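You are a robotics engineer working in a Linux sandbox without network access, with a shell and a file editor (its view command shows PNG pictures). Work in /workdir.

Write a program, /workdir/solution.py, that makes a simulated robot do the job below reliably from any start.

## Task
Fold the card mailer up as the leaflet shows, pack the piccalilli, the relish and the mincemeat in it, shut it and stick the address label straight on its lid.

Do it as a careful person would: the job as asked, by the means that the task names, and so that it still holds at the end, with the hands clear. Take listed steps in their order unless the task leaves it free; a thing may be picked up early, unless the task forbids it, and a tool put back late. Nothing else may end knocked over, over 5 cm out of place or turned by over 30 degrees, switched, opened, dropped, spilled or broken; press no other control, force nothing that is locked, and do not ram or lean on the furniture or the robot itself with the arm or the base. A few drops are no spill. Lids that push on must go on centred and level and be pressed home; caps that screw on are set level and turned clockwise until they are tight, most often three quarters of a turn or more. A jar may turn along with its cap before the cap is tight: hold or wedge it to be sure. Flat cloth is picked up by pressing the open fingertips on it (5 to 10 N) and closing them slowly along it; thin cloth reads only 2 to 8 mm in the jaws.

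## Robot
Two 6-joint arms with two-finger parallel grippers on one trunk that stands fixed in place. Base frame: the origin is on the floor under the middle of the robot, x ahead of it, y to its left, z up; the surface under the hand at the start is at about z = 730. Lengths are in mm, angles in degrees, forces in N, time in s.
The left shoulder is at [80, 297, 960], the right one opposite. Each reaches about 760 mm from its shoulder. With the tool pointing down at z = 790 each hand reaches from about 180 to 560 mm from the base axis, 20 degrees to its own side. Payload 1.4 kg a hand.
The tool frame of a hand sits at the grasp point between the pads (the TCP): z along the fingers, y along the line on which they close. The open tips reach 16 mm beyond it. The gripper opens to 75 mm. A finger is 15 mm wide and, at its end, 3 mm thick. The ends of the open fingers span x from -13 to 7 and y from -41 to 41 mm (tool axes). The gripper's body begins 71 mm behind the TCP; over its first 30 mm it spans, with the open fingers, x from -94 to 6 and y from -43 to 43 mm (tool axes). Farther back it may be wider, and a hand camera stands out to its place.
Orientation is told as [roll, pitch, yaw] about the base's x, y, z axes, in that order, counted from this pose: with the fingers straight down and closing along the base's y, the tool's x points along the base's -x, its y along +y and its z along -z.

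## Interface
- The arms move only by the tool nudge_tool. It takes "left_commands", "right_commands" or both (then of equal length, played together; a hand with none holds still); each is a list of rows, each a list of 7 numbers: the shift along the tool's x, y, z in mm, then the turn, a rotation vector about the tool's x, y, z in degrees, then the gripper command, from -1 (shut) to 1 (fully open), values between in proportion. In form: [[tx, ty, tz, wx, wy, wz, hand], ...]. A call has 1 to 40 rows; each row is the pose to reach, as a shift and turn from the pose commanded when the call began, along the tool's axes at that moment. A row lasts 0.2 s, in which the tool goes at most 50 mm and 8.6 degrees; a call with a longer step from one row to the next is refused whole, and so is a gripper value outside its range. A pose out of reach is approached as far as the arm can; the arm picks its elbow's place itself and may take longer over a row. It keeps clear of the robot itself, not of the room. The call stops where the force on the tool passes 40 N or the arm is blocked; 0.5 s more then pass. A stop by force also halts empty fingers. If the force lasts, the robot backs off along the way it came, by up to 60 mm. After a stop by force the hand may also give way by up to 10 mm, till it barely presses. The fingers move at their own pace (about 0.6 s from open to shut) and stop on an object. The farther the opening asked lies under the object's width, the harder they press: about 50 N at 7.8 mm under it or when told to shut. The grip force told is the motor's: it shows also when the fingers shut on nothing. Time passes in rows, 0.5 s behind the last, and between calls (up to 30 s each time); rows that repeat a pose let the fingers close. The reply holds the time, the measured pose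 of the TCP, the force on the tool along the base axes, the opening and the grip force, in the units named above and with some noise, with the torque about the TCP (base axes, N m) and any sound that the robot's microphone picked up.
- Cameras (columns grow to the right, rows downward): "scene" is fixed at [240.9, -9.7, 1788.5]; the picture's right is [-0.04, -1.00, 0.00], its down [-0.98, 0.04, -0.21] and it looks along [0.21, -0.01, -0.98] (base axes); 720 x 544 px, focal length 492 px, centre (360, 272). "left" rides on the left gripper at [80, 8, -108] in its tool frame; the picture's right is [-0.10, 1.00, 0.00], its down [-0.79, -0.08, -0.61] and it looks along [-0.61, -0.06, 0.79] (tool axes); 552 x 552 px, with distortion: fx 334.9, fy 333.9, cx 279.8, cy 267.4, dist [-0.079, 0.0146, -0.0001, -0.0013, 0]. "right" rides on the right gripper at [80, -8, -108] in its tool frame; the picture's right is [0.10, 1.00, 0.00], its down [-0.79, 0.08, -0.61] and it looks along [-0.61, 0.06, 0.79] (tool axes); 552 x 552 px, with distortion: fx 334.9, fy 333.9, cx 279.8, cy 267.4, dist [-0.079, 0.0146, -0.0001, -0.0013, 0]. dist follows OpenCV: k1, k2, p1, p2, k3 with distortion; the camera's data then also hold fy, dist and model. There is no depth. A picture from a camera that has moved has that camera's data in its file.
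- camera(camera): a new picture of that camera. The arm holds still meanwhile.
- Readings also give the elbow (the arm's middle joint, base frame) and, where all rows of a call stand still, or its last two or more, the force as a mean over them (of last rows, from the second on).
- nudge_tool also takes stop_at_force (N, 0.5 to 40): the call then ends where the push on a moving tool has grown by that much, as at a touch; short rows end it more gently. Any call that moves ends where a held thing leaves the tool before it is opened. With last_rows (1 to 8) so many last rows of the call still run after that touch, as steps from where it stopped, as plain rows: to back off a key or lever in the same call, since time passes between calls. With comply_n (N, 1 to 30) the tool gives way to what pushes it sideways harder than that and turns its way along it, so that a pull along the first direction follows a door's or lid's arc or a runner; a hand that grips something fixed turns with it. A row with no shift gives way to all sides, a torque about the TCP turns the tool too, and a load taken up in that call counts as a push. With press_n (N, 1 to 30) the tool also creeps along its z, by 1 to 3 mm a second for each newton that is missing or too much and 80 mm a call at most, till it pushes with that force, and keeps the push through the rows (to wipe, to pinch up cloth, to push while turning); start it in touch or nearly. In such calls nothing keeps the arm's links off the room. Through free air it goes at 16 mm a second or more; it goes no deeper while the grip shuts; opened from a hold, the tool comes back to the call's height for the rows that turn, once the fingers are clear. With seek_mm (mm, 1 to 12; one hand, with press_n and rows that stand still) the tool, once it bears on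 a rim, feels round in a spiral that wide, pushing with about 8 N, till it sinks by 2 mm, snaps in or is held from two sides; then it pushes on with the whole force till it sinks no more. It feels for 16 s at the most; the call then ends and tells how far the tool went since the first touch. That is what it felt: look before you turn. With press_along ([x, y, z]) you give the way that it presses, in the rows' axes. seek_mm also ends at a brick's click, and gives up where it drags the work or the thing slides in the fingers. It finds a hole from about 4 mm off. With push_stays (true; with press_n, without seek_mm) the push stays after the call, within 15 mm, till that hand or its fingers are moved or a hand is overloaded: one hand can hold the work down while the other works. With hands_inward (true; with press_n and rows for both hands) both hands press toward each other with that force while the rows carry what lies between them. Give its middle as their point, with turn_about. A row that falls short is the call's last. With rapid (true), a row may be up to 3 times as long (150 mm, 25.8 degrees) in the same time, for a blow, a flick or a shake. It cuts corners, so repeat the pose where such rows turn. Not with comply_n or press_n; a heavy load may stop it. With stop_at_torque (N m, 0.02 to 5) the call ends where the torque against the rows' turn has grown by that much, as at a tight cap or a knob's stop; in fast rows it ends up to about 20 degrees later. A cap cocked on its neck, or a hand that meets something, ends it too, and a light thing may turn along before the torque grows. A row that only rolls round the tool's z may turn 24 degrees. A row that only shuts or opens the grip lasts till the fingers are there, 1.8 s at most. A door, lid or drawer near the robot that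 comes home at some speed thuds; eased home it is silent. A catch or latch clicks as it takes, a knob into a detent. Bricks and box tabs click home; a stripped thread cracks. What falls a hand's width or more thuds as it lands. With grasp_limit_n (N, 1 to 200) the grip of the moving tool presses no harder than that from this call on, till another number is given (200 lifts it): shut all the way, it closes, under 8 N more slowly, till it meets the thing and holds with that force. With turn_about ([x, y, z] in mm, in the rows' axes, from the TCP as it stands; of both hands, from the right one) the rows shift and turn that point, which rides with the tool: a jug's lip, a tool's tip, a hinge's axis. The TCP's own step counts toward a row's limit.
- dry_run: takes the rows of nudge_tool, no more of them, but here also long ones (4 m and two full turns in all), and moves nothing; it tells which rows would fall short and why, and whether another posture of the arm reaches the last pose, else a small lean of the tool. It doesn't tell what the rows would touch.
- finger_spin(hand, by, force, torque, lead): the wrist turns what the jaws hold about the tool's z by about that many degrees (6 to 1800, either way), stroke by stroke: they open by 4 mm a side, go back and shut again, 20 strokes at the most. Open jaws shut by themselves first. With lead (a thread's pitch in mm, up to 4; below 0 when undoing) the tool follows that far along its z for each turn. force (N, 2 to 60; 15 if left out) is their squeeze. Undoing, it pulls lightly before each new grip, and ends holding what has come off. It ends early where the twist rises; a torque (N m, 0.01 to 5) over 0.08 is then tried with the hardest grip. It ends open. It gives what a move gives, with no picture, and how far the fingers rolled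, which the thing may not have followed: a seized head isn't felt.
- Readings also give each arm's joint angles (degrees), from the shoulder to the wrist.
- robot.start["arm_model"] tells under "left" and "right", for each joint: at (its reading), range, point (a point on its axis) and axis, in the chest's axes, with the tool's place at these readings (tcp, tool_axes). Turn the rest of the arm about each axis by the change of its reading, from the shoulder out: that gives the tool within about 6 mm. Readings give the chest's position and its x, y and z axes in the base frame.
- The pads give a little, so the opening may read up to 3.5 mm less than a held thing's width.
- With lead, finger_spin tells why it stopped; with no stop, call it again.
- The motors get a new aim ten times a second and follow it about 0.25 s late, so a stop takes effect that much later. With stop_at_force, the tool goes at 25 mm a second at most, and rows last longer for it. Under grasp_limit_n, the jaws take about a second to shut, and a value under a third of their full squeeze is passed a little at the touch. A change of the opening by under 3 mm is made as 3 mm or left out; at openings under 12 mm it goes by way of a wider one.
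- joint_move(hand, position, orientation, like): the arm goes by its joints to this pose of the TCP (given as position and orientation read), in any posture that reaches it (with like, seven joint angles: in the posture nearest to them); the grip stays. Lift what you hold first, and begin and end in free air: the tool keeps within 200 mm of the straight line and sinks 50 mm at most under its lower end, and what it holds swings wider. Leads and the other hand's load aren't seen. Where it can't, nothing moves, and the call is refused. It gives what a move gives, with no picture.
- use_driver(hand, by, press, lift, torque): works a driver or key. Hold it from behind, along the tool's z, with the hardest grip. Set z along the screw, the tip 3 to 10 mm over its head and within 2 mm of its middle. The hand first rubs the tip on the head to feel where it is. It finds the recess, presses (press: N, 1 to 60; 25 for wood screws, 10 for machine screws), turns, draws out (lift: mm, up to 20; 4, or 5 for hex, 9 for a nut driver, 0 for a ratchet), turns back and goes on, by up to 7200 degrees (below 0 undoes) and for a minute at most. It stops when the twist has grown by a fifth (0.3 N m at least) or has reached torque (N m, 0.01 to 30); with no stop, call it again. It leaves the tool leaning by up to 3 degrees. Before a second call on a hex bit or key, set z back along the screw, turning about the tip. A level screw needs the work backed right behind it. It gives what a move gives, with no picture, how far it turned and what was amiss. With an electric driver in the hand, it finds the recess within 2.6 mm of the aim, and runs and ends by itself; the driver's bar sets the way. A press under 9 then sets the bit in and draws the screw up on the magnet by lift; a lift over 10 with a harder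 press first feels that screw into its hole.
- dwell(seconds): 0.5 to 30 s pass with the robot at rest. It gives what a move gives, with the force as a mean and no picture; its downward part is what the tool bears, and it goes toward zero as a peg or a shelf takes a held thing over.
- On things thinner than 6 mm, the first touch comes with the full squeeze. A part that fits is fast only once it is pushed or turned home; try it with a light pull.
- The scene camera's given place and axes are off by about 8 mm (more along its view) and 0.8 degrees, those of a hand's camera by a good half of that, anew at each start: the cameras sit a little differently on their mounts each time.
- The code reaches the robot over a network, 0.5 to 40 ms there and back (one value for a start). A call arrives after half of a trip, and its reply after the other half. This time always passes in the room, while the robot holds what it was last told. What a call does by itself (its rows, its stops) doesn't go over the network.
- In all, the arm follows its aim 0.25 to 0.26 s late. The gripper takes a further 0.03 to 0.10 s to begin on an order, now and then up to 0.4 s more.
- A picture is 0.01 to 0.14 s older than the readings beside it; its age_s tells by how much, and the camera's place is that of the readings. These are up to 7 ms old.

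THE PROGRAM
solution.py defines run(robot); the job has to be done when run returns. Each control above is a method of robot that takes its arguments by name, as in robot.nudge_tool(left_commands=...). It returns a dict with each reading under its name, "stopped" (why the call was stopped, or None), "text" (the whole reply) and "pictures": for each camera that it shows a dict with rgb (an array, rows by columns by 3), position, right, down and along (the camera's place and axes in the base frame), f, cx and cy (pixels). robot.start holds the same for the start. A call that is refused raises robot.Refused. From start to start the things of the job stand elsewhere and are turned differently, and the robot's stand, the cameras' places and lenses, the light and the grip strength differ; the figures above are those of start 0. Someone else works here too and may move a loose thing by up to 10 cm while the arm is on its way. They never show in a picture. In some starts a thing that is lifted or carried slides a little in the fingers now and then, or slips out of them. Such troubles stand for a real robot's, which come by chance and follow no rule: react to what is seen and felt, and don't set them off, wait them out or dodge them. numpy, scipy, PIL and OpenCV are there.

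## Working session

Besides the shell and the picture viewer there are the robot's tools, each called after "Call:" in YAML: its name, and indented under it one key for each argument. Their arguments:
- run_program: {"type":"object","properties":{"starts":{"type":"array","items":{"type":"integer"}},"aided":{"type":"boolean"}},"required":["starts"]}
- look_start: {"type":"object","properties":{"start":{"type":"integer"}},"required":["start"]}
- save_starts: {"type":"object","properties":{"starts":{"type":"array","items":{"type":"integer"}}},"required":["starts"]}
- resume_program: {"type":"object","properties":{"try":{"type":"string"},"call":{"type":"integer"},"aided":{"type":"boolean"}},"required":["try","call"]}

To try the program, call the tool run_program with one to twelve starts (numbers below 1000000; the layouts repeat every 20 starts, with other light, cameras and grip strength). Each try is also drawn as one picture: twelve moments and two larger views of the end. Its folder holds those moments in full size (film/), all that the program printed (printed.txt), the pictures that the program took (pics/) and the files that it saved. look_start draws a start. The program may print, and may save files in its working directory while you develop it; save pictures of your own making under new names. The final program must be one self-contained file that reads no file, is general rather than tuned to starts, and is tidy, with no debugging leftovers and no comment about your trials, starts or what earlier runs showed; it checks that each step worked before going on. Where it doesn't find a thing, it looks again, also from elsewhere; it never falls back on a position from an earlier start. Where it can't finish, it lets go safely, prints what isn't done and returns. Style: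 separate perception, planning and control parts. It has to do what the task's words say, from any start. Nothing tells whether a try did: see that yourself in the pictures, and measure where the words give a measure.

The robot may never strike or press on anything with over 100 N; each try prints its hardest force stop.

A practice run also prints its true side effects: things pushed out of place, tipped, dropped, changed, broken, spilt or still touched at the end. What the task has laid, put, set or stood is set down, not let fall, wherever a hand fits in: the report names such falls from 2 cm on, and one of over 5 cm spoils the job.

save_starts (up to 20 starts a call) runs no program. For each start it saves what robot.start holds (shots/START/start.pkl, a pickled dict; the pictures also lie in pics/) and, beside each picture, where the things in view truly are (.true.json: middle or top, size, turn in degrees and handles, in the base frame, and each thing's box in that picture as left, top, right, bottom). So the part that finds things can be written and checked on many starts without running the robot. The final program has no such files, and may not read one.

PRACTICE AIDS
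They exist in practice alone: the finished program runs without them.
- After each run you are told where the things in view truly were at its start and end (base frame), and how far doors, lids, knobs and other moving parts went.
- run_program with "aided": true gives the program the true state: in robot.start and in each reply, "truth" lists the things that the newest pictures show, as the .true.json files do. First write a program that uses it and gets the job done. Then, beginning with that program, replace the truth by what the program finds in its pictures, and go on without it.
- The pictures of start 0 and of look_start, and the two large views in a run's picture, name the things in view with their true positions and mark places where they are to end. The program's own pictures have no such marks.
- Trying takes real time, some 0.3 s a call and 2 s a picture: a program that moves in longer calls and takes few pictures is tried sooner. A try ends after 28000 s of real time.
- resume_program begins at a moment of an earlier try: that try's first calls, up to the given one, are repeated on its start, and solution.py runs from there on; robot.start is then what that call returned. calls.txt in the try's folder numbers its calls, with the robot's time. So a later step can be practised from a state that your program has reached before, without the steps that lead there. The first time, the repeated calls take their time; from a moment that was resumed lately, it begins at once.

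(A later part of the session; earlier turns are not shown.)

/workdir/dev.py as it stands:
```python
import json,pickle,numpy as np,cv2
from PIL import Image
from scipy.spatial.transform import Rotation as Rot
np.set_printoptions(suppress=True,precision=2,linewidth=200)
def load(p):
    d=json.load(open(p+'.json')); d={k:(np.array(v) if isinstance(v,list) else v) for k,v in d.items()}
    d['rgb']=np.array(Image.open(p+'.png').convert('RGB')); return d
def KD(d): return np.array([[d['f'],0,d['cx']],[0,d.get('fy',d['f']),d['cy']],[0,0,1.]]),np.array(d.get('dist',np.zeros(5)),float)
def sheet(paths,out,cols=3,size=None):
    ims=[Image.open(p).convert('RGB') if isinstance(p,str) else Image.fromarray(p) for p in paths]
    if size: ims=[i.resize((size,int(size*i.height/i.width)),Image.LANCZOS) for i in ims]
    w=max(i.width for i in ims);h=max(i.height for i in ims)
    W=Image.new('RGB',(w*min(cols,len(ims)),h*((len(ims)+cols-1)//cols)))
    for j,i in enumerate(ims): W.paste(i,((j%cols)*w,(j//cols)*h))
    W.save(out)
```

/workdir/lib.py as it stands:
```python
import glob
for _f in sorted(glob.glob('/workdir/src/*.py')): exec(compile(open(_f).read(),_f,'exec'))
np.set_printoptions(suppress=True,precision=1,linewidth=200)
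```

```bash
cd /workdir && ls && wc -l src/*.py x.py lib.py dev.py && cat src/a_geom.py
```

```text
__pycache__
dev.py
last.sh
lib.py
pics
runs
sh.py
shots
solution.py
src
start0
t.py
t2.py
tab.py
tab2.py
v
x.py
  289 src/a_geom.py
  250 src/b_see.py
  237 src/c_ctl.py
  474 src/d_plan.py
  233 src/e_job.py
  112 x.py
    3 lib.py
   15 dev.py
 1613 total
import math
import re
from collections import namedtuple
from functools import lru_cache

import numpy as np
import cv2
from scipy.optimize import least_squares
from scipy.spatial.transform import Rotation

# ======================================================================
# Geometry
# ======================================================================

X, Y, Z = np.eye(3)
HANDS = ("left", "right")
TOOL_DOWN = np.diag([-1.0, 1.0, -1.0])


def vec(*values):
    return np.array(values, float)


def unit(v):
    v = np.asarray(v, float)
    return v / np.linalg.norm(v)


def turn(axis, degrees):
    return cv2.Rodrigues(unit(axis) * np.radians(degrees))[0]


def rotvec(matrix):
    return Rotation.from_matrix(matrix).as_rotvec(degrees=True)


def from_rotvec(degrees):
    return cv2.Rodrigues(np.radians(np.asarray(degrees, float)))[0]


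def pose(rotation=None, position=(0, 0, 0)):
    out = np.eye(4)
    if rotation is not None:
        out[:3, :3] = rotation
    out[:3, 3] = position
    return out


def inverse(t):
    return pose(t[:3, :3].T, -t[:3, :3].T @ t[:3, 3])


def apply(t, points):
    return np.asarray(points, float) @ t[:3, :3].T + t[:3, 3]


def twist(values):
    """The pose with this shift (mm) and rotation vector (degrees)."""
    return pose(from_rotvec(values[3:6]), values[:3])


def untwist(t):
    return np.r_[t[:3, 3], rotvec(t[:3, :3])]


def about(point, axis, degrees):
    r = turn(axis, degrees)
    return pose(r, point - r @ point)


def blend(a, b, share):
    step = rotvec(a[:3, :3].T @ b[:3, :3])
    return pose(a[:3, :3] @ from_rotvec(step * share), a[:3, 3] + (b[:3, 3] - a[:3, 3]) * share)


def flat_pose(x, y, yaw, z=0.0):
    return pose(turn(Z, yaw), (x, y, z))


def heading(degrees):
    return vec(np.cos(np.radians(degrees)), np.sin(np.radians(degrees)), 0)


def tool_axes(spin=0.0, lean=0.0, toward=0.0):
    """Fingers down, spun about the vertical, then leant so that they point toward a heading."""
    return turn(np.cross(heading(toward), Z), lean) @ turn(Z, spin) @ TOOL_DOWN


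def screws(points, axes):
    """For each axis through a point, how a pose changes as it turns about that axis."""
    out = np.zeros((len(axes), 4, 4))
    out[:, :3, :3] = np.cross(np.eye(3), axes[:, None])
    out[:, :3, 3] = np.cross(points, axes)
    return out


class Kinematics:
    """Forward and inverse kinematics of one arm, from the robot's arm model."""

    JOINTS = [0, 1, 3, 4, 5, 6]
    RADII = vec(32, 32, 32, 32, 46, 40, 40, 40, 40)

    def __init__(self, model, chest):
        self.at = np.array(model["at"])[self.JOINTS]
        self.range = np.array(model["range"])[self.JOINTS]
        self.points = apply(chest, np.array(model["point"])[self.JOINTS])
        self.axes = np.array([unit(a) for a in np.array(model["axis"])[self.JOINTS] @ chest[:3, :3].T])
        self.screws = screws(self.points, self.axes)
        axes = Rotation.from_matrix(np.array(model["tool_axes"]).T).as_matrix()
        self.tool = chest @ pose(axes, model["tcp"])
        self.base, shoulder, elbow, wrist = self.points[:4]
        centre = self.points[5] + self.axes[5] * ((self.points[4] - self.points[5]) @ self.axes[5])
        self.centre = apply(inverse(self.tool), centre)
        self.shoulder = vec(np.linalg.norm((shoulder - self.base)[:2]), shoulder[2])
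        self.links = [np.linalg.norm(b - a) for a, b in ((shoulder, elbow), (elbow, wrist), (wrist, centre))]
        self.zero = self.angles(self.tool)
        self.signs = np.sign([(self.angles(self.forward(self.at + step)) - self.zero) @ step for step in np.eye(6)])

    def chain(self, q):
        """The tool's pose, and a point on each joint's axis and its direction."""
        angles = np.radians(q - self.at)[..., None, None]
        turns = np.eye(4) + np.sin(angles) * self.screws + (1 - np.cos(angles)) * (self.screws @ self.screws)
        for i in range(1, 6):
            turns[..., i, :, :] = turns[..., i - 1, :, :] @ turns[..., i, :, :]
        points, axes = (np.einsum("...kij,kj->...ki", turns[..., :3, :3], v) for v in (self.points, self.axes))
        return turns[..., 5, :, :] @ self.tool, points + turns[..., :3, 3], axes

    def forward(self, q):
        return self.chain(q)[0]

    def angles(self, t):
        """The arm's angles for tool poses, elbow up; beyond its reach the elbow's comes out below zero."""
        upper, fore, hand = self.links
        r = t[..., :3, :3]
        dx, dy, dz = (r @ self.centre + t[..., :3, 3] - (self.base[0], self.base[1], self.shoulder[1])).T
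        swing = np.arctan2(dy, dx)
        c, s = np.cos(swing), np.sin(swing)
        side = c * r[..., 1, :].T - s * r[..., 0, :].T
        pitch = np.arctan2(c * r[..., 0, 2] + s * r[..., 1, 2], -r[..., 2, 2])
        far = np.hypot(dx, dy) - self.shoulder[0] - hand * np.sin(pitch)
        high = dz + hand * np.cos(pitch)
        bend = (far * far + high * high - upper * upper - fore * fore) / (2 * upper * fore)
        elbow = np.arccos(np.clip(bend, -1, 1)) + np.minimum(1 - bend, 0)
        raised = np.arctan2(high, far) + np.arctan2(fore * np.sin(elbow), upper + fore * np.cos(elbow))
        return np.degrees([swing, raised, elbow, pitch - raised + elbow, np.arcsin(np.clip(side[2], -1, 1)),
                           np.arctan2(side[0], side[1])]).T

    def solve(self, t):
        return self.at + self.signs * (self.angles(t) - self.zero)

    def slack(self, q):
        """Degrees to the nearest joint limit; a nearly straight or tightly folded elbow counts as one."""
        elbow = q[..., 2]
        return np.minimum(np.minimum(q - self.range[:, 0], self.range[:, 1] - q).min(-1),
                          np.minimum(elbow - 22, 160 - elbow))

    def forearm(self, t):
        """The middles of balls (see RADII) that stand for the wrist, its motor and the forearm, for each tool pose."""
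        swing, raised, elbow, wrist = np.radians(self.angles(t)).T[:4, :, None]
        slope, pitch = raised - elbow, wrist + raised - elbow
        ahead = np.cos(swing) * X + np.sin(swing) * Y
        centre = t[:, :3, :3] @ self.centre + t[:, :3, 3]
        up, out = Z * np.cos(pitch) - ahead * np.sin(pitch), Z * np.sin(pitch) + ahead * np.cos(pitch)
        joint, along = centre + self.links[2] * up, ahead * np.cos(slope) + Z * np.sin(slope)
        return np.stack([centre, centre + 36 * out, centre + 70 * out, centre + 37 * up - 10 * out]
                        + [joint - back * along for back in (-8, 50, 100, 160, 220)], 1)

    def weight(self, q):
        """The torque of the arm's own weight on each joint (N m), roughly."""
        tool, points, axes = self.chain(q)
        masses = ((0.8, apply(tool, (-44, 0, -90)), 6), (0.4, points[4], 4),
                  (1.0, points[2:4].mean(0), 3), (1.4, points[1:3].mean(0), 2))
        torque = np.zeros(6)
        for mass, place, count in masses:
            arms = place - points[:count]
            torque[:count] += 0.00981 * mass * (axes[:count, 1] * arms[:, 0] - axes[:count, 0] * arms[:, 1])
        return torque


# ----------------------------------------------------------------------
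# The mailer: its origin is the middle of its floor's upper face, x points to the lid, y to the left
# ----------------------------------------------------------------------

THICK = 3.0
SIDES = {"left": 1, "right": -1}


def other_side(side):
    return "left" if side == "right" else "right"


def mirrored(half):
    half = np.array(half, float)
    return np.vstack([half, half[::-1] * (1, -1)])


def lift(points, z=0.0):
    return np.c_[points, np.full(len(points), z)]


def along_outline(outline, spacing, shortest=0.0):
    """Points along a closed outline, and its direction at each."""
    points, tangents = [], []
    for a, b in zip(outline, np.roll(outline, -1, 0)):
        length = np.linalg.norm(b - a)
        if length > max(shortest, 1e-6):
            count = max(1, int(length / spacing))
            share = (np.arange(count) + 0.5) / count
            points.append(a + share[:, None] * (b - a))
            tangents.append(np.tile((b - a) / length, (count, 1)))
    return np.vstack(points), np.vstack(tangents)


class Panel:
    """A piece of the blank, as it lies flat, and the crease by which it hangs on its parent."""

    def __init__(self, parent, crease, outward, outline):
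        self.parent, self.outward = parent, np.asarray(outward, float)
        self.hinge = self.outward * crease - Z * THICK / 2
        self.axis = np.cross(self.outward, Z)
        self.outline = np.array(outline, float)
        low, high = self.outline.min(0), self.outline.max(0)
        grid = np.mgrid[low[0] + 6:high[0]:13, low[1] + 6:high[1]:13].reshape(2, -1).T
        self.cloud = lift(np.vstack([along_outline(self.outline, 7.0)[0], grid[self.covers(grid)]]), -THICK / 2)

    def covers(self, points):
        a, b = self.outline, np.roll(self.outline, -1, 0)
        x, y = points[:, :1], points[:, 1:2]
        beside = (a[:, 1] > y) != (b[:, 1] > y)
        cut = a[:, 0] + (y - a[:, 1]) * (b[:, 0] - a[:, 0]) / np.where(a[:, 1] == b[:, 1], 1, b[:, 1] - a[:, 1])
        return np.sum(beside & (x < cut), 1) % 2 == 1


def cut_panels():
    ear = np.array([(52.9, 87.4), (52.9, 130), (58.3, 134.3), (86.1, 134.3), (100.5, 109.3), (102, 87.4)])
    wing = np.array([(106, 79), (108.1, 86.9), (111.4, 93.8), (117.3, 101.2), (126.4, 109.3), (137.3, 116.6),
                     (148.5, 122.9), (181.4, 122.9), (196.9, 79)])
    outer = mirrored([(90.7, 52.7), (143.8, 52.7)])[:, ::-1]
    top = mirrored([(143.8, 48.9), (150.6, 48.5)])[:, ::-1]
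    inner = mirrored([(150.6, 48.5), (200.7, 45.7), (200.7, 9.5), (203.6, 9)])[:, ::-1]
    panels = {
        "base": Panel(None, 0, X, mirrored([(-51.5, 90.7), (51.5, 90.7)])),
        "front wall": Panel("base", 51.5, -X, mirrored([(-93.7, 0.1), (-95, 5), (-98.8, 8.9), (-104, 10.3),
                                                        (-104, 87.7), (-51.5, 87.7)])),
        "back wall": Panel("base", 51.5, X, mirrored([(51.5, 87.7), (104, 87.7)])),
        "lid": Panel("back wall", 104, X, mirrored([(104, 79.5), (202, 79.5)])),
        "tuck flap": Panel("lid", 202, X, mirrored([(202, 74.7), (227.9, 74.7), (235.8, 73.2), (243.1, 68.4),
                                                    (248.1, 61.2), (249.7, 52.4)]))}
    for side, s in SIDES.items():
        panels[side + " front ear"] = Panel("front wall", 87.4, s * Y, ear * (-1, s))
        panels[side + " back ear"] = Panel("back wall", 87.4, s * Y, ear * (1, s))
        panels[side + " lid wing"] = Panel("lid", 79, s * Y, wing * (1, s))
        panels[side + " outer wall"] = Panel("base", 90.7, s * Y, outer * (1, s))
        panels[side + " wall top"] = Panel(side + " outer wall", 143.8, s * Y, top * (1, s))
        panels[side + " inner wall"] = Panel(side + " wall top", 150.6, s * Y, inner * (1, s))
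    return panels


PANELS = cut_panels()


class Mailer:
    """The mailer's place and the angles of its creases."""

    def __init__(self, place, angles=None):
        self.place = place
        self.angles = {**dict.fromkeys(PANELS, 0.0), **(angles or {})}
        self.frames = {"base": place}
        for name, panel in list(PANELS.items())[1:]:
            self.frames[name] = self.frames[panel.parent] @ about(panel.hinge, panel.axis, self.angles[name])

    def bent(self, angles):
        return Mailer(self.place, {**self.angles, **angles})

    def moved(self, place):
        return Mailer(place, self.angles)

    def point(self, name, *flat):
        return apply(self.frames[name], flat)

    def direction(self, name, flat):
        return self.frames[name][:3, :3] @ flat

    def cloud(self, without=()):
        return np.vstack([apply(self.frames[name], panel.cloud) for name, panel in PANELS.items() if name not in without])

    def on_face(self, name, *flat):
        """A point of a panel's outer face, and the direction in which a push there folds the panel."""
        return self.point(name, *flat, -THICK), self.direction(name, Z)
```

```bash
cd /workdir && cat src/c_ctl.py src/d_plan.py
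```

```text
# ======================================================================
# Control
# ======================================================================

class Trouble(Exception):
    """A step that could not be done."""


class Arm:
    """One arm: turns wanted true poses into commands that allow for its errors and its joints' friction."""

    FRICTION = vec(0.38, 0.87, 0.9, 0.76, 0.7, 0.55)
    STIFFNESS = np.radians([80, 80, 80, 10, 10, 10])

    def __init__(self, hand, start):
        self.hand = hand
        self.side = 1 if hand == "left" else -1
        chest = pose(np.array(start["chest axes"]).T, start["chest position"])
        self.kin = Kinematics(start["arm_model"][hand], chest)
        self.note(start)
        self.cal = Calibration(self.kin, inverse(self.read) @ View(start["pictures"][hand]).given)
        self.opening = 75.0
        self.tip = vec(0, 0, 16)
        self.bias = vec(0, -0.05, -0.22, -0.05, 0, 0)
        self.unsure = False
        self.restart()

    def note(self, reply):
        h = self.hand
        axes = Rotation.from_euler("xyz", reply[h + "_orientation"], degrees=True).as_matrix() @ TOOL_DOWN
        self.read = pose(axes, reply[h + "_position"])
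        self.q = self.kin.solve(self.read)
        self.width = reply[h + "_width"]
        self.force = np.array(reply[h + "_ft_force"])

    def restart(self):
        """Goes on from where the arm stands."""
        self.told, self.way, self.trim = self.read, np.zeros(6), np.zeros(6)
        self.wanted, self.push = self.pose, np.zeros(3)

    @property
    def lag(self):
        return self.kin.solve(self.told) - self.q - self.bias

    @property
    def lead(self):
        return np.tanh(self.lag / 0.3)

    @property
    def links(self):
        effort = self.STIFFNESS * (self.lag - np.clip(self.lag, -self.FRICTION, self.FRICTION))
        return self.cal.link_angles(self.q, self.lead) - self.cal.GIVE * effort

    @property
    def pose(self):
        return self.cal.tool(self.links)

    @property
    def at(self):
        return apply(self.pose, self.tip)

    def effort(self, links, push):
        """The joints' torques with which the fingertip exerts this force."""
        tool, points, axes = self.kin.chain(links)
        tip = tool[..., :3, :3] @ self.tip + tool[..., :3, 3]
        return np.sum(axes * np.cross(tip[..., None, :] - points, push), -1) / 1000

    def straining(self, tools, push):
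        """These poses, and those toward which the arm strains while it exerts a force there."""
        links = self.cal.solve(tools)
        return np.array([tools, self.cal.tool(links + self.effort(links, push) / self.STIFFNESS)])

    def command(self, tool, push):
        links = self.cal.solve(tool)
        if self.kin.slack(self.cal.motor_angles(links, 0)) < 0:
            raise Trouble(f"the {self.hand} hand cannot reach {np.round(tool[:3, 3])}")
        self.way = np.clip(self.way + (links - self.cal.solve(self.wanted)) / 0.1, -1, 1)
        self.wanted, self.push = tool, push
        effort = self.effort(links, push)
        lag = self.FRICTION * self.way + effort / self.STIFFNESS
        motors = self.cal.motor_angles(links, np.tanh(lag / 0.3)) + self.cal.GIVE * effort
        return self.kin.forward(motors + lag + self.bias + self.trim)

    def insist(self):
        """Adds to the coming commands what the joints lack under a load."""
        limit = vec(3, 3, 3, 10, 10, 5)
        self.trim = np.clip(self.trim + self.cal.solve(self.wanted) - self.links, -limit, limit)

    @property
    def miss(self):
        """How far the fingertip is from where it should be."""
        return self.at - apply(self.wanted, self.tip)

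    def correct(self):
        """Alters the next command so that each joint makes up what it lacks."""
        lack = self.cal.solve(self.wanted) - self.links
        along = (lack * self.way > 0) & (np.abs(self.way) > 0.9)
        fix = np.abs(lack) > vec(0.06, 0.06, 0.08, 0.12, 0.15, 0.3)
        self.trim = np.clip(np.where(fix, np.where(along, self.trim + lack, 0), self.trim), -0.8, 0.8)
        self.way = np.where(fix, np.sign(lack), self.way)


def straight(start, poses, step=30.0, swing=6.0):
    out = []
    for goal in poses:
        gap = untwist(inverse(start) @ goal)
        count = int(max(np.linalg.norm(gap[:3]) / step, np.linalg.norm(gap[3:]) / swing)) + 1
        out += [blend(start, goal, (i + 1) / count) for i in range(count)]
        start = goal
    return out


def by_joints(arm, start, goal):
    a, b = arm.cal.solve(start), arm.cal.solve(goal)
    count = int(np.abs(b - a).max() / 4) + 1
    return straight(start, [arm.cal.tool(a + (b - a) * (i + 1) / count) for i in range(count)], 35.0, 7.0)


class Rig:
    """Both arms and the cameras."""

    def __init__(self, robot):
        self.robot = robot
        self.arms = {hand: Arm(hand, robot.start) for hand in HANDS}
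        self.left, self.right = self.arms["left"], self.arms["right"]
        self.reply = robot.start

    def other(self, arm):
        return self.right if arm is self.left else self.left

    def note(self, reply):
        self.reply = reply
        for arm in self.arms.values():
            arm.note(reply)
        return reply

    def look(self, arm):
        self.shot = self.robot.camera(camera=arm.hand)
        view = View(self.shot["pictures"][arm.hand])
        view.pose = arm.pose @ arm.cal.mount
        return view

    def send(self, commands, **options):
        """Runs lists of commanded poses, one for each arm, row by row together; tells the row that failed, if any."""
        count = max(len(c) for c in commands.values())
        for first in range(0, count, 40):
            rows = {}
            for arm, poses in commands.items():
                part = [poses[min(i, len(poses) - 1)] for i in range(first, min(first + 40, count))]
                rows[arm.hand + "_commands"] = [[*map(float, untwist(inverse(arm.told) @ t)), float(arm.opening / 37.5 - 1)]
                                                for t in part]
                arm.told = part[-1]
            reply = self.note(self.robot.nudge_tool(**rows, **options))
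            if reply["stopped"] or "out of reach" in reply["text"]:
                for arm in self.arms.values() if reply["stopped"] else commands:
                    arm.restart()
                    arm.unsure = True
                row = re.search(r"row (\d+)", reply["text"])
                return first + (int(row[1]) - 1 if row else 0)
        return None

    def anchor(self, arm):
        """After a call that ended early, gives the arm a command that is known again."""
        here = arm.read
        angles = Rotation.from_matrix(here[:3, :3] @ TOOL_DOWN).as_euler("xyz", degrees=True)
        try:
            self.note(self.robot.joint_move(hand=arm.hand, position=here[:3, 3].tolist(), orientation=angles.tolist()))
        except self.robot.Refused:
            return
        arm.told, arm.unsure = here, False

    def play(self, paths, pushes=None, rest=2, tries=3, **options):
        """Moves arms along lists of true poses, together; pushes lists the force to exert at each."""
        for arm in paths:
            if arm.unsure:
                self.anchor(arm)
        before = {arm: (arm.wanted, arm.way, arm.push) for arm in self.arms.values()}
        pushes = {**{arm: np.zeros((len(path), 3)) for arm, path in paths.items()}, **(pushes or {})}
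        try:
            commands = {arm: [arm.command(*aim) for aim in zip(path, pushes[arm])] for arm, path in paths.items()}
        except Trouble:
            for arm, state in before.items():
                arm.wanted, arm.way, arm.push = state
            raise
        count = max(len(c) for c in commands.values())
        even, sources = {arm: [] for arm in commands}, []
        last = {arm: arm.told for arm in commands}
        for i in range(count + rest):
            goals = {arm: c[min(i, len(c) - 1)] for arm, c in commands.items()}
            split = max(len(straight(last[arm], [goals[arm]], 48.0, 8.4)) for arm in goals)
            for arm in goals:
                even[arm] += [blend(last[arm], goals[arm], (k + 1) / split) for k in range(split)]
            sources += [i] * split
            last = goals
        failed = self.send(even, **options)
        if failed is None or not self.reply["stopped"]:
            return failed is None
        for arm in set(before) - set(paths) if tries > 1 else ():
            self.play({arm: [before[arm][0]]}, {arm: [before[arm][2]]}, tries=1)
        left = [{arm: rows[min(sources[failed], len(rows) - 1):] for arm, rows in d.items()} for d in (paths, pushes)]
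        return tries > 1 and self.play(*left, rest, tries - 1, **options)

    def move(self, arm, *poses, step=25.0, swing=6.0, width=None, push=(0, 0, 0), **options):
        arm.opening = arm.opening if width is None else width
        path = straight(arm.wanted, poses, step, swing)
        path += path[-1:] * (int(np.linalg.norm(arm.push - push) / 3) + 1 - len(path))
        return self.play({arm: path}, {arm: np.linspace(arm.push, push, len(path) + 1)[1:]}, **options)

    def drive(self, arm, tools, pushes, step=12.0, swing=6.0, **options):
        """Moves the fingertip through poses, exerting a force at each."""
        path, forces = [], []
        for before, tool, old, push in zip([arm.wanted] + list(tools), tools, [arm.push] + list(pushes), pushes):
            gap = untwist(inverse(before) @ tool)
            far = np.linalg.norm(apply(tool, arm.tip) - apply(before, arm.tip))
            count = int(max(far / step, np.linalg.norm(gap[3:]) / swing, np.linalg.norm(push - old) / 3)) + 1
            ends = [t @ pose(None, arm.tip) for t in (before, tool)]
            path += [blend(*ends, (i + 1) / count) @ pose(None, -arm.tip) for i in range(count)]
            forces += list(np.linspace(old, push, count + 1)[1:])
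        return self.play({arm: path}, {arm: forces}, **{"rest": 1, **options})

    def travel(self, arm, goal):
        return self.play({arm: by_joints(arm, arm.wanted, goal)})

    def settle(self, arm, within=0.8):
        """Brings a free hand closer to the pose wanted."""
        for _ in range(3):
            if np.linalg.norm(arm.pose[:3, 3] - arm.wanted[:3, 3]) < within:
                break
            arm.correct()
            self.play({arm: [arm.wanted]})
        arm.trim = arm.trim * 0.5

    def grip(self, arm, width, rows=3, **options):
        arm.opening = width
        self.send({arm: [arm.told] * rows}, **options)


# ======================================================================
# Planning
# ======================================================================

BOARD_Z = 739.0
CARD_Z = BOARD_Z + 3.0


class Block:
    """A box-shaped obstacle."""

    def __init__(self, frame, xs, ys, zs):
        low, high = np.sort(np.array([xs, ys, zs], float), 1).T
        self.frame, self.half = frame @ pose(None, (low + high) / 2), (high - low) / 2

    def distance(self, points):
        d = np.abs((points - self.frame[:3, 3]) @ self.frame[:3, :3]) - self.half
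        return np.sqrt(np.sum(np.maximum(d, 0) ** 2, -1)) + np.minimum(d.max(-1), 0)

    def edges(self, spacing):
        axes = [np.linspace(-h, h, int(2 * h / spacing) + 2) for h in self.half]
        grid = np.stack(np.meshgrid(*axes), -1).reshape(-1, 3)
        return apply(self.frame, grid[(np.abs(grid) == self.half).sum(1) >= 2])


PLATFORM = Block(np.eye(4), (-200, 162), (-425, 425), (796, 856))
WRIST = vec(-44, 0, -150)
FINGER_SECTIONS = np.array([(16, -8, 7, 3.2), (4, -11, 7, 4), (-8, -16, 7, 6.5), (-20, -22, 7, 10), (-32, -32, 6, 14),
                            (-44, -48, 5, 19), (-56, -72, 4, 25), (-70, -86, 2, 28)], float)


BODY = np.array([[(-94, -43, -101), (6, 43, -71)], [(-74, -30, -196), (-14, 30, -101)],
                 [(64, -22, -126), (94, 22, -96)], [(0, -9, -122), (70, 9, -108)]], np.float32)


def hand_blocks(tool, width):
    blocks = [Block(tool, (-94, 6), (-43, 43), (-101, -71)), Block(tool, (-74, -14), (-30, 30), (-196, -101)),
              Block(tool, (64, 94), (-22, 22), (-126, -96)), Block(tool, (0, 70), (-9, 9), (-122, -108))]
    for side in (-1, 1):
        for (z0, *_), (z1, x0, x1, thick) in zip(FINGER_SECTIONS[[0, 2, 4]], FINGER_SECTIONS[[1, 3, 6]]):
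            blocks.append(Block(tool, (x0, x1), (side * width / 2, side * (width / 2 + thick)), (z0, z1 - 12)))
    return blocks


def finger_points(width):
    return np.array([(x, side * (width / 2 + y), z) for z, x0, x1, thick in FINGER_SECTIONS
                     for x in (x0, x1) for y in (0, thick) for side in (-1, 1)])


BODY_POINTS = np.vstack([block.edges(24) for block in hand_blocks(np.eye(4), 0)[:4]])


@lru_cache(None)
def hand_points(width):
    return np.vstack([finger_points(width), BODY_POINTS])


def platform_gap(tool, width=75.0):
    """How far the hand stays from the platform that carries the arms."""
    return PLATFORM.distance(apply(tool, hand_points(width))).min()


def box_distance(points, low, high):
    total = 0
    for p, a, b in zip(points, low, high):
        total = total + np.square(np.maximum(np.maximum(a - p, p - b), 0))
    return np.sqrt(total)


def room_wanted(z):
    """The clearance that a part of the hand should keep: none at the fingertips."""
    return np.clip(0.14 * (6 - z), 0, 12)


def hand_gaps(tools, width, cloud):
    """For each tool pose, by how much the fingers, and the hand's body, clear these points."""
    turns, places = tools[:, :3, :3].astype(np.float32), tools[:, :3, 3].astype(np.float32)
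    near = cloud[np.linalg.norm(cloud - places.mean(0), axis=1) < 235 + np.ptp(places, axis=0).max()]
    if not len(near):
        return np.full((2, len(tools)), 99.0)
    x, y, z = np.moveaxis((near.astype(np.float32) - places[:, None]) @ turns, -1, 0)
    y = np.abs(y)
    depth, low_x, _, thick = FINGER_SECTIONS[::-1].T
    outside = np.stack([np.maximum(np.interp(z, depth, low_x) - x, x - 7) * 0.9,
                        np.maximum(width / 2 - y, y - width / 2 - np.interp(z, depth, thick)),
                        np.maximum(z - 16, -71 - z)])
    gap = np.linalg.norm(np.maximum(outside, 0), axis=0) + np.minimum(outside.max(0), 0)
    return (gap - room_wanted(z)).min(1), np.min([box_distance((x, y, z), *ends).min(1) for ends in BODY], 0)


def ball_gaps(balls, points, radii=0.0):
    """For each set of an arm's balls, by how much it clears these points or balls."""
    squares = (np.sum(balls ** 2, -1)[..., None] + np.sum(points ** 2, -1)[..., None, :]
               - 2 * balls @ np.swapaxes(points, -1, -2))
    apart = np.sqrt(np.abs(squares))
    return (apart - Kinematics.RADII[:, None] - radii).min((1, 2))


def spread(tools, width):
    return hand_points(width) @ tools[:, :3, :3].transpose(0, 2, 1) + tools[:, None, :3, 3]


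def arms_margin(arm, tools, width, other):
    """For each tool pose, by how much the arm clears the other arm."""
    balls, points, found = arm.kin.forearm(tools), spread(tools, width), []
< truncated lines 345-433 >
...     bulge = 0.39 * np.maximum(-dx, 0) + 0.23 * back - dz + 0.3 * np.minimum(turns[:, :, 2] @ beyond, 0)
        return np.where(bulge <= most, 50 * np.maximum(bulge + 0.15 - most, 0) ** 2, np.inf)
    return cost


def touching(turns, touch):
    """The tool poses, with these axes, in which the finger bears on a point, pushing along a direction."""
    into = np.asarray(touch.into, float)
    reach = np.abs(into @ turns) @ vec(7.5, 1.6 if touch.finger else 3.2 + touch.width / 2, 0)
    tools = np.tile(np.eye(4), (len(turns), 1, 1))
    tools[:, :3, :3] = turns
    tools[:, :3, 3] = touch.point - reach[:, None] * into - turns @ fingertip(touch.width, touch.finger, touch.depth)
    return tools


class Stroke:
    """The ways in which a hand can go through a row of touches, turning by so much at most from one to the next."""

    def __init__(self, arm, touches, turns, things, upright=0.002, turning=35):
        self.arm, self.touches, self.turning = arm, touches, turning
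        self.options = []
        for touch in touches:
            cost = upright * lean_of(turns) ** 2 + (touch.liking(turns) if touch.liking else 0)
            tools, cost = touching(turns, touch)[np.isfinite(cost)], cost[np.isfinite(cost)]
            cost = cost + strain(arm, tools, touch.width, Room([touch.mailer], things), touch.push)
            best = np.argsort(cost)[:min(160, np.isfinite(cost).sum())]
            if not len(best):
                raise Trouble(f"the {arm.hand} hand has no room at {np.round(touch.point)}")
            self.options.append((tools[best], cost[best]))

    def best(self, other=None):
        """The best tool pose for each touch, beside the other arm, and their cost."""
        total, came_from, before = None, [], None
        for touch, (tools, cost) in zip(self.touches, self.options):
            if other is not None:
                cost = cost + nearness(np.minimum(*(arms_margin(self.arm, poses, touch.width, other)
                                                    for poses in self.arm.straining(tools, touch.push))))
            if before is not None:
                trace = np.einsum("aij,bij->ab", before[:, :3, :3], tools[:, :3, :3])
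                between = np.degrees(np.arccos(np.clip((trace - 1) / 2, -1, 1)))
                ways = total[:, None] + np.where(between <= self.turning, 0.004 * between ** 2, np.inf)
                came_from.append(ways.argmin(0))
                cost = cost + ways.min(0)
            total, before = cost, tools
        chosen = [int(total.argmin())]
        for step in came_from[::-1]:
            chosen.append(step[chosen[-1]])
        return [tools[i] for (tools, _), i in zip(self.options, chosen[::-1])], total.min() / math.sqrt(len(chosen))


Holds = namedtuple("Holds", "tools prices force width")


def pressing(mailer, name, xs, ys, force):
    """Ways of holding a panel down with the fingertips, at a price that grows away from the mailer's middle."""
    spots = [(x, y) for x in xs for y in ys]
    tools = np.concatenate([touching(HOLDING, Touch(mailer.point(name, x, y, 0), -Z, None)) for x, y in spots])
    prices = np.repeat([0.003 * (x * x + (abs(y) - min(np.abs(ys))) ** 2) for x, y in spots], len(HOLDING))
    return Holds(tools, prices + 0.012 * lean_of(tools[:, :3, :3]) ** 2, force, 0.0)


def by_front_wall(mailer, ys, force):
    """Ways of gripping the upright front wall from above."""
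    turns = gripping(mailer.direction("base", X), -Z, range(-40, 41, 8))
    tools = np.concatenate([touching(turns, Touch(mailer.point("base", -51.5, y, 19), 0 * Z, None)) for y in ys])
    return Holds(tools, 0.004 * lean_of(tools[:, :3, :3]) ** 2, force, 8.0)


def holding_poses(arm, holds, room, count=14):
    """Good and unlike poses among the holds, with their costs."""
    tools = holds.tools
    cost = holds.prices + strain(arm, shifted(tools, 3 * Z), holds.width, room, -holds.force * Z)
    wrists, found = tools[:, :3, :3] @ WRIST + tools[:, :3, 3], []
    while len(found) < count and cost.min() < 150:
        best = (cost - 0.03 * len(found) * arm.side * wrists[:, 1]).argmin()
        found.append((tools[best], cost[best]))
        cost[(np.linalg.norm(wrists - wrists[best], axis=1) < 30) & (tools[:, :3, 0] @ tools[best, :3, 0] > 0.6)] = np.inf
    return found


def plan_route(arm, goal, width, room, other):
    """Poses that lead through free air to the goal: the shortest of a number of ways round."""
    start, pace = arm.wanted, vec(2, 2, 1.5, 1, 1, 0.7)
    ends = np.array([start, goal])
    at_ends = margins(arm, ends, width, room, other)
    rng = np.random.default_rng(0)
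    routes = [[goal]]
    for _ in range(300):
        aside = vec(rng.uniform(-90, 10), arm.side * rng.uniform(-20, 130), rng.uniform(20, 200)) * rng.uniform(0.2, 1)
        out, into = (end @ pose(None, -rng.choice((0, 25, 50)) * Z) for end in ends)
        between = [out, into] if rng.random() < 0.6 else [blend(out, into, rng.uniform(0, 1))]
        routes.append([out, *(shifted(t, aside) for t in between), into, goal])
    routes += [[shifted(start, up * Z), park_pose(arm), shifted(goal, down * Z), goal]
               for up in (10, 60, 120) for down in (10, 60, 120)]
    angles = [q for q in (arm.cal.solve(np.array([start] + route)) for route in routes) if arm.kin.slack(q[1:]).min() > 2]

    def sampled(q, step):
        return arm.cal.tool(np.vstack([np.linspace(a, b, math.ceil(np.abs((b - a) * pace).max() / step) + 1)[1:]
                                       for a, b in zip(q, q[1:])] + [q[-1:]]))

    def clear(path, wanted):
        far = np.linalg.norm(path[:, None, :3, 3] - ends[:, :3, 3], axis=2)
        least = np.minimum((at_ends[:, None] - 2 + 0.12 * far).min(2), wanted[:, None])
        return np.all(margins(arm, path, width, room, other) >= least)

    for wanted in (vec(14, 6), vec(7, 0)):
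        for q in sorted(angles, key=lambda q: np.abs(np.diff(q, axis=0) * pace).max(1).sum()):
            if clear(sampled(q, 16), wanted) and clear(sampled(q, 2), wanted):
                return list(sampled(q, 5))
    raise Trouble(f"the {arm.hand} hand finds no free way to {np.round(goal[:3, 3])}")


def bearing(arm, point):
    return math.degrees(math.atan2(point[1] - arm.kin.base[1], point[0] - arm.kin.base[0]))


def park_pose(arm):
    return pose(tool_axes(arm.side * 45, 10, arm.side * 45), (270, arm.side * 510, 950))


def survey_poses(arm, blank):
    """Varied poses from which the hand's camera sees the blank."""
    rng = np.random.default_rng(0)
    poses = []
    for _ in range(4000):
        aim = apply(blank, np.r_[rng.uniform(-10, 70), rng.uniform(-50, 50), 0])
        way = bearing(arm, aim)
        axes = tool_axes(way + rng.uniform(-105, 105), rng.uniform(0, 50), way + rng.uniform(-110, 110))
        sight = axes @ unit((-0.38, 0, 0.92))
        tool = pose(axes, aim - sight * rng.uniform(190, 300) - axes @ vec(80, 0, -108))
        if (sight[2] < -0.65 and arm.kin.slack(arm.cal.solve(tool)) > 5 and platform_gap(tool) > 25
                and apply(tool, hand_points(75))[:, 2].min() > BOARD_Z + 65):
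            poses.append(tool)
    angles = np.array([arm.cal.solve(t) for t in poses]) / (15, 20, 25, 30, 25, 50)
    chosen = [int(np.linalg.norm(angles - np.median(angles, 0), axis=1).argmin())]
    while len(chosen) < min(14, len(poses)):
        chosen.append(int(np.linalg.norm(angles[:, None] - angles[chosen], axis=2).min(1).argmax()))
    order = [chosen.pop(0)]
    while chosen:
        order.append(chosen.pop(int(np.linalg.norm(angles[chosen] - angles[order[-1]], axis=1).argmin())))
    return [poses[i] for i in order]


ANY_WAY = postures(range(-180, 180, 20), (0, 12, 22, 32, 45, 58), range(0, 360, 20))
HOLDING = postures(range(-180, 180, 30), (0, 10, 20, 30, 40), range(0, 360, 30))


def springs_back_to(angle):
    """Where a crease comes to rest after it was folded so far."""
    return max(0.6 * (angle - 10), 0.0)


CREASE_MOMENT = {"front wall": 260.0, "back wall": 260.0, "lid": 230.0, "tuck flap": 210.0, "ear": 25.0, "wing": 125.0,
                 "outer wall": 150.0, "wall top": 140.0}


def face_touch(mailer, name, flat, force=0.0, gap=0.0, **finger):
    """A touch on a panel's outer face, or so far short of it."""
    point, into = mailer.on_face(name, *flat)
    return Touch(point - gap * into, into, mailer, force * into, **finger)


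def gripping(normal, along, leans, tilts=(0,)):
    """Ways of holding the hand that close along a face's normal: leant within the face, and tilted out of it."""
    return np.array([turn(np.cross(normal, along), tilt) @ np.c_[np.cross(y, z), y, z]
                     for z in (turn(normal, lean) @ along for lean in leans) for y in (normal, -normal) for tilt in tilts])


def pad_toward(finger, direction, within):
    """A liking for postures in which this finger's pad faces a direction."""
    def cost(turns):
        off = np.degrees(np.arccos(np.clip(-finger * turns[:, :, 1] @ direction, -1, 1)))
        return np.where(off <= within, 0.002 * off ** 2, np.inf)
    return cost


def front_wall_stroke(mailer, y, finger, top):
    """An open finger's pad takes the raised edge of the front wall and carries it over."""
    rest, ahead = mailer.angles["front wall"], mailer.direction("base", X)
    hand = dict(width=70.0, finger=finger, liking=pad_toward(finger, ahead, 30))
    touches = []
    for angle in [rest, rest, *np.linspace(rest, 75, 6)[1:], *np.linspace(75, top, 5)[1:]]:
        bent = mailer.bent({"front wall": angle})
        moment = CREASE_MOMENT["front wall"] * min((angle - rest) / 18, 1)
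        if angle > 85:
            touches.append(face_touch(bent, "front wall", (-88, y), moment / 36.5, **hand))
            continue
        edge, normal = bent.on_face("front wall", -104, y)
        push = normal * moment / 52.5
        lacking = max(np.interp(angle, (rest, 30, 60), (3.5, 8, 3)) - push @ ahead, 0)
        push = push + bent.direction("front wall", X) * lacking / np.cos(np.radians(angle))
        depth = min(edge[2] - BOARD_Z - 1.5, np.interp(angle, (40, 75), (9, 15)))
        touches.append(Touch(edge, ahead, bent, push, depth=depth, **hand))
    return [touches[0]._replace(point=touches[0].point - 13 * ahead, push=-2.5 * Z)] + touches[1:]


def tipped(mailer, angle):
    """The mailer tipped up about the foot of its front wall."""
    return mailer.moved(mailer.place @ about(vec(-51.5, 0, -THICK), -Y, angle))


def lid_touch(mailer, finger, depth, force=2.0, short=(0, 0)):
    """An open finger's pad under the right edge of the lid, where the tuck flap begins."""
    point, normal = mailer.on_face("tuck flap", 214, -74.7 - short[0])
    facing, across = pad_toward(finger, normal, 50), mailer.direction("base", Y)
    return Touch(point - short[1] * normal, normal, mailer, force * normal, 60.0, finger, depth,
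                 lambda turns: np.where(turns[:, :, 2] @ across > 0.58, facing(turns), np.inf))


def back_wall_stroke(mailer, finger, angles):
    return [lid_touch(mailer.bent({"back wall": angle, "lid": min(angle / 2.5, 9)}), finger, min(10 + angle / 3, 28))
            for angle in angles]


def bearing_low(touch, name, foot, most):
    """The touch with a liking for postures that bear far from the panel's crease and near the crease at its parent's
    foot, so that the parent does not give way instead."""
    panel, depths = PANELS[name], np.arange(16, -36, -3)
    _, low_x, _, thick = (np.interp(-depths, -FINGER_SECTIONS[:, 0], column) for column in FINGER_SECTIONS.T)
    edges = np.vstack([np.c_[x + 0 * depths, touch.finger * (touch.width / 2 + y * thick), depths]
                       for x in (low_x, 7) for y in (0, 1)])

    def cost(turns):
        tools = inverse(touch.mailer.frames[name]) @ touching(turns, touch)
        points = edges @ tools[:, :3, :3].transpose(0, 2, 1) + tools[:, None, :3, 3]
        depth = np.where(panel.covers(points.reshape(-1, 3)).reshape(len(turns), -1), points[..., 2] + THICK, -99)
        levers = (np.abs(points[..., 0]) - foot) / np.maximum((points - panel.hinge) @ panel.outward - 4, 1)
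        ratio = np.average(levers, 1, np.exp(depth - depth.max(1, keepdims=True)))
        return np.where((ratio < most) & (depth.max(1) < 9), 12 * (ratio / most) ** 4 + 0.1 * depth.max(1) ** 2, np.inf)
    return touch._replace(liking=cost)


def ear_stroke(mailer, side, end, top):
    """An open finger goes behind an ear and swings it in."""
    name, s, e = f"{side} {end} ear", SIDES[side], 1 if end == "back" else -1
    rest, touches = mailer.angles[name], []
    for angle in np.linspace(rest, top, int((top - rest) / 26) + 2):
        bent = mailer.bent({name: angle, end + " wall": np.interp(angle, (50, 150), (78, 62))})
        spot = (e * np.interp(angle, (0, 90), (69, 66)), s * 117)
        touch = face_touch(bent, name, spot, CREASE_MOMENT["ear"] / 30 * (angle - rest) / 110, width=44.0, finger=-s * e)
        touches.append(bearing_low(touch, name, 51.5, 1.15))
    first = touches[0]
    overhang = (first.mailer.point(name, e * 98, s * 112, 0) - mailer.point(name, e * 98, s * 112, 0)) @ first.into
    back = unit(first.into * (1, 1, 0)) * (9 + max(overhang, 0))
    return [first._replace(point=first.point - back, mailer=mailer)] + touches


def rolled(mailer, side, outer, roll):
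    return mailer.bent({side + " outer wall": outer, side + " wall top": roll / 2, side + " inner wall": roll / 2})


def heeled(mailer, side, angle):
    """The mailer with one side raised, resting on the end of the other side's flap or on that side's wall."""
    s = SIDES[side]
    far = 92 if mailer.angles[other_side(side) + " outer wall"] > 45 else 202
    return mailer.moved(mailer.place @ about(vec(0, -s * far, -THICK), s * X, angle))


def side_touches(mailer, side, x, steps):
    """Touches of the outer finger at a side flap. A step gives the fingertip's place (out, up), the hand's lean and
    opening, its inward force, and the angles that the flap then has."""
    s = SIDES[side]
    inward = mailer.direction("base", -s * Y)

    def leaning(angle):
        def cost(turns):
            off = np.degrees(np.arcsin(-s * turns[:, 2, 1])) - angle
            return np.where((s * turns[:, :, 1] @ inward < 0) & (np.abs(off) < 3), 0.1 * off ** 2, np.inf)
        return cost

    return [Touch(mailer.point("base", x, s * out, up), 0 * Z, rolled(mailer, side, outer, roll), force * inward, width,
                  s, 0.0, leaning(lean)) for out, up, lean, width, force, outer, roll in steps]


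RAISE_SIDE = ((184, 6, 52, 0, 0, 30, 0), (128, 10, 52, 0, 0, 27, 30), (120, 27, 48, 0, 1.5, 52, 25),
              (108, 37, 44, 0, 2.5, 73, 25), (93, 40, 40, 0, 3.5, 90, 25))
ROLL_SIDE = ((188, 27, 52, 60, 0, 50, 15), (134, 27, 52, 60, 0, 80, 20), (107, 24, 52, 60, 1.5, 90, 55),
             (96, 21, 44, 52, 2, 90, 85), (94, 19, 32, 42, 2, 90, 115), (94, 19, 16, 31, 1.5, 90, 143),
             (94, 19, 4, 21, 1, 90, 163), (94, 18, 0, 13, 1, 90, 176))
```

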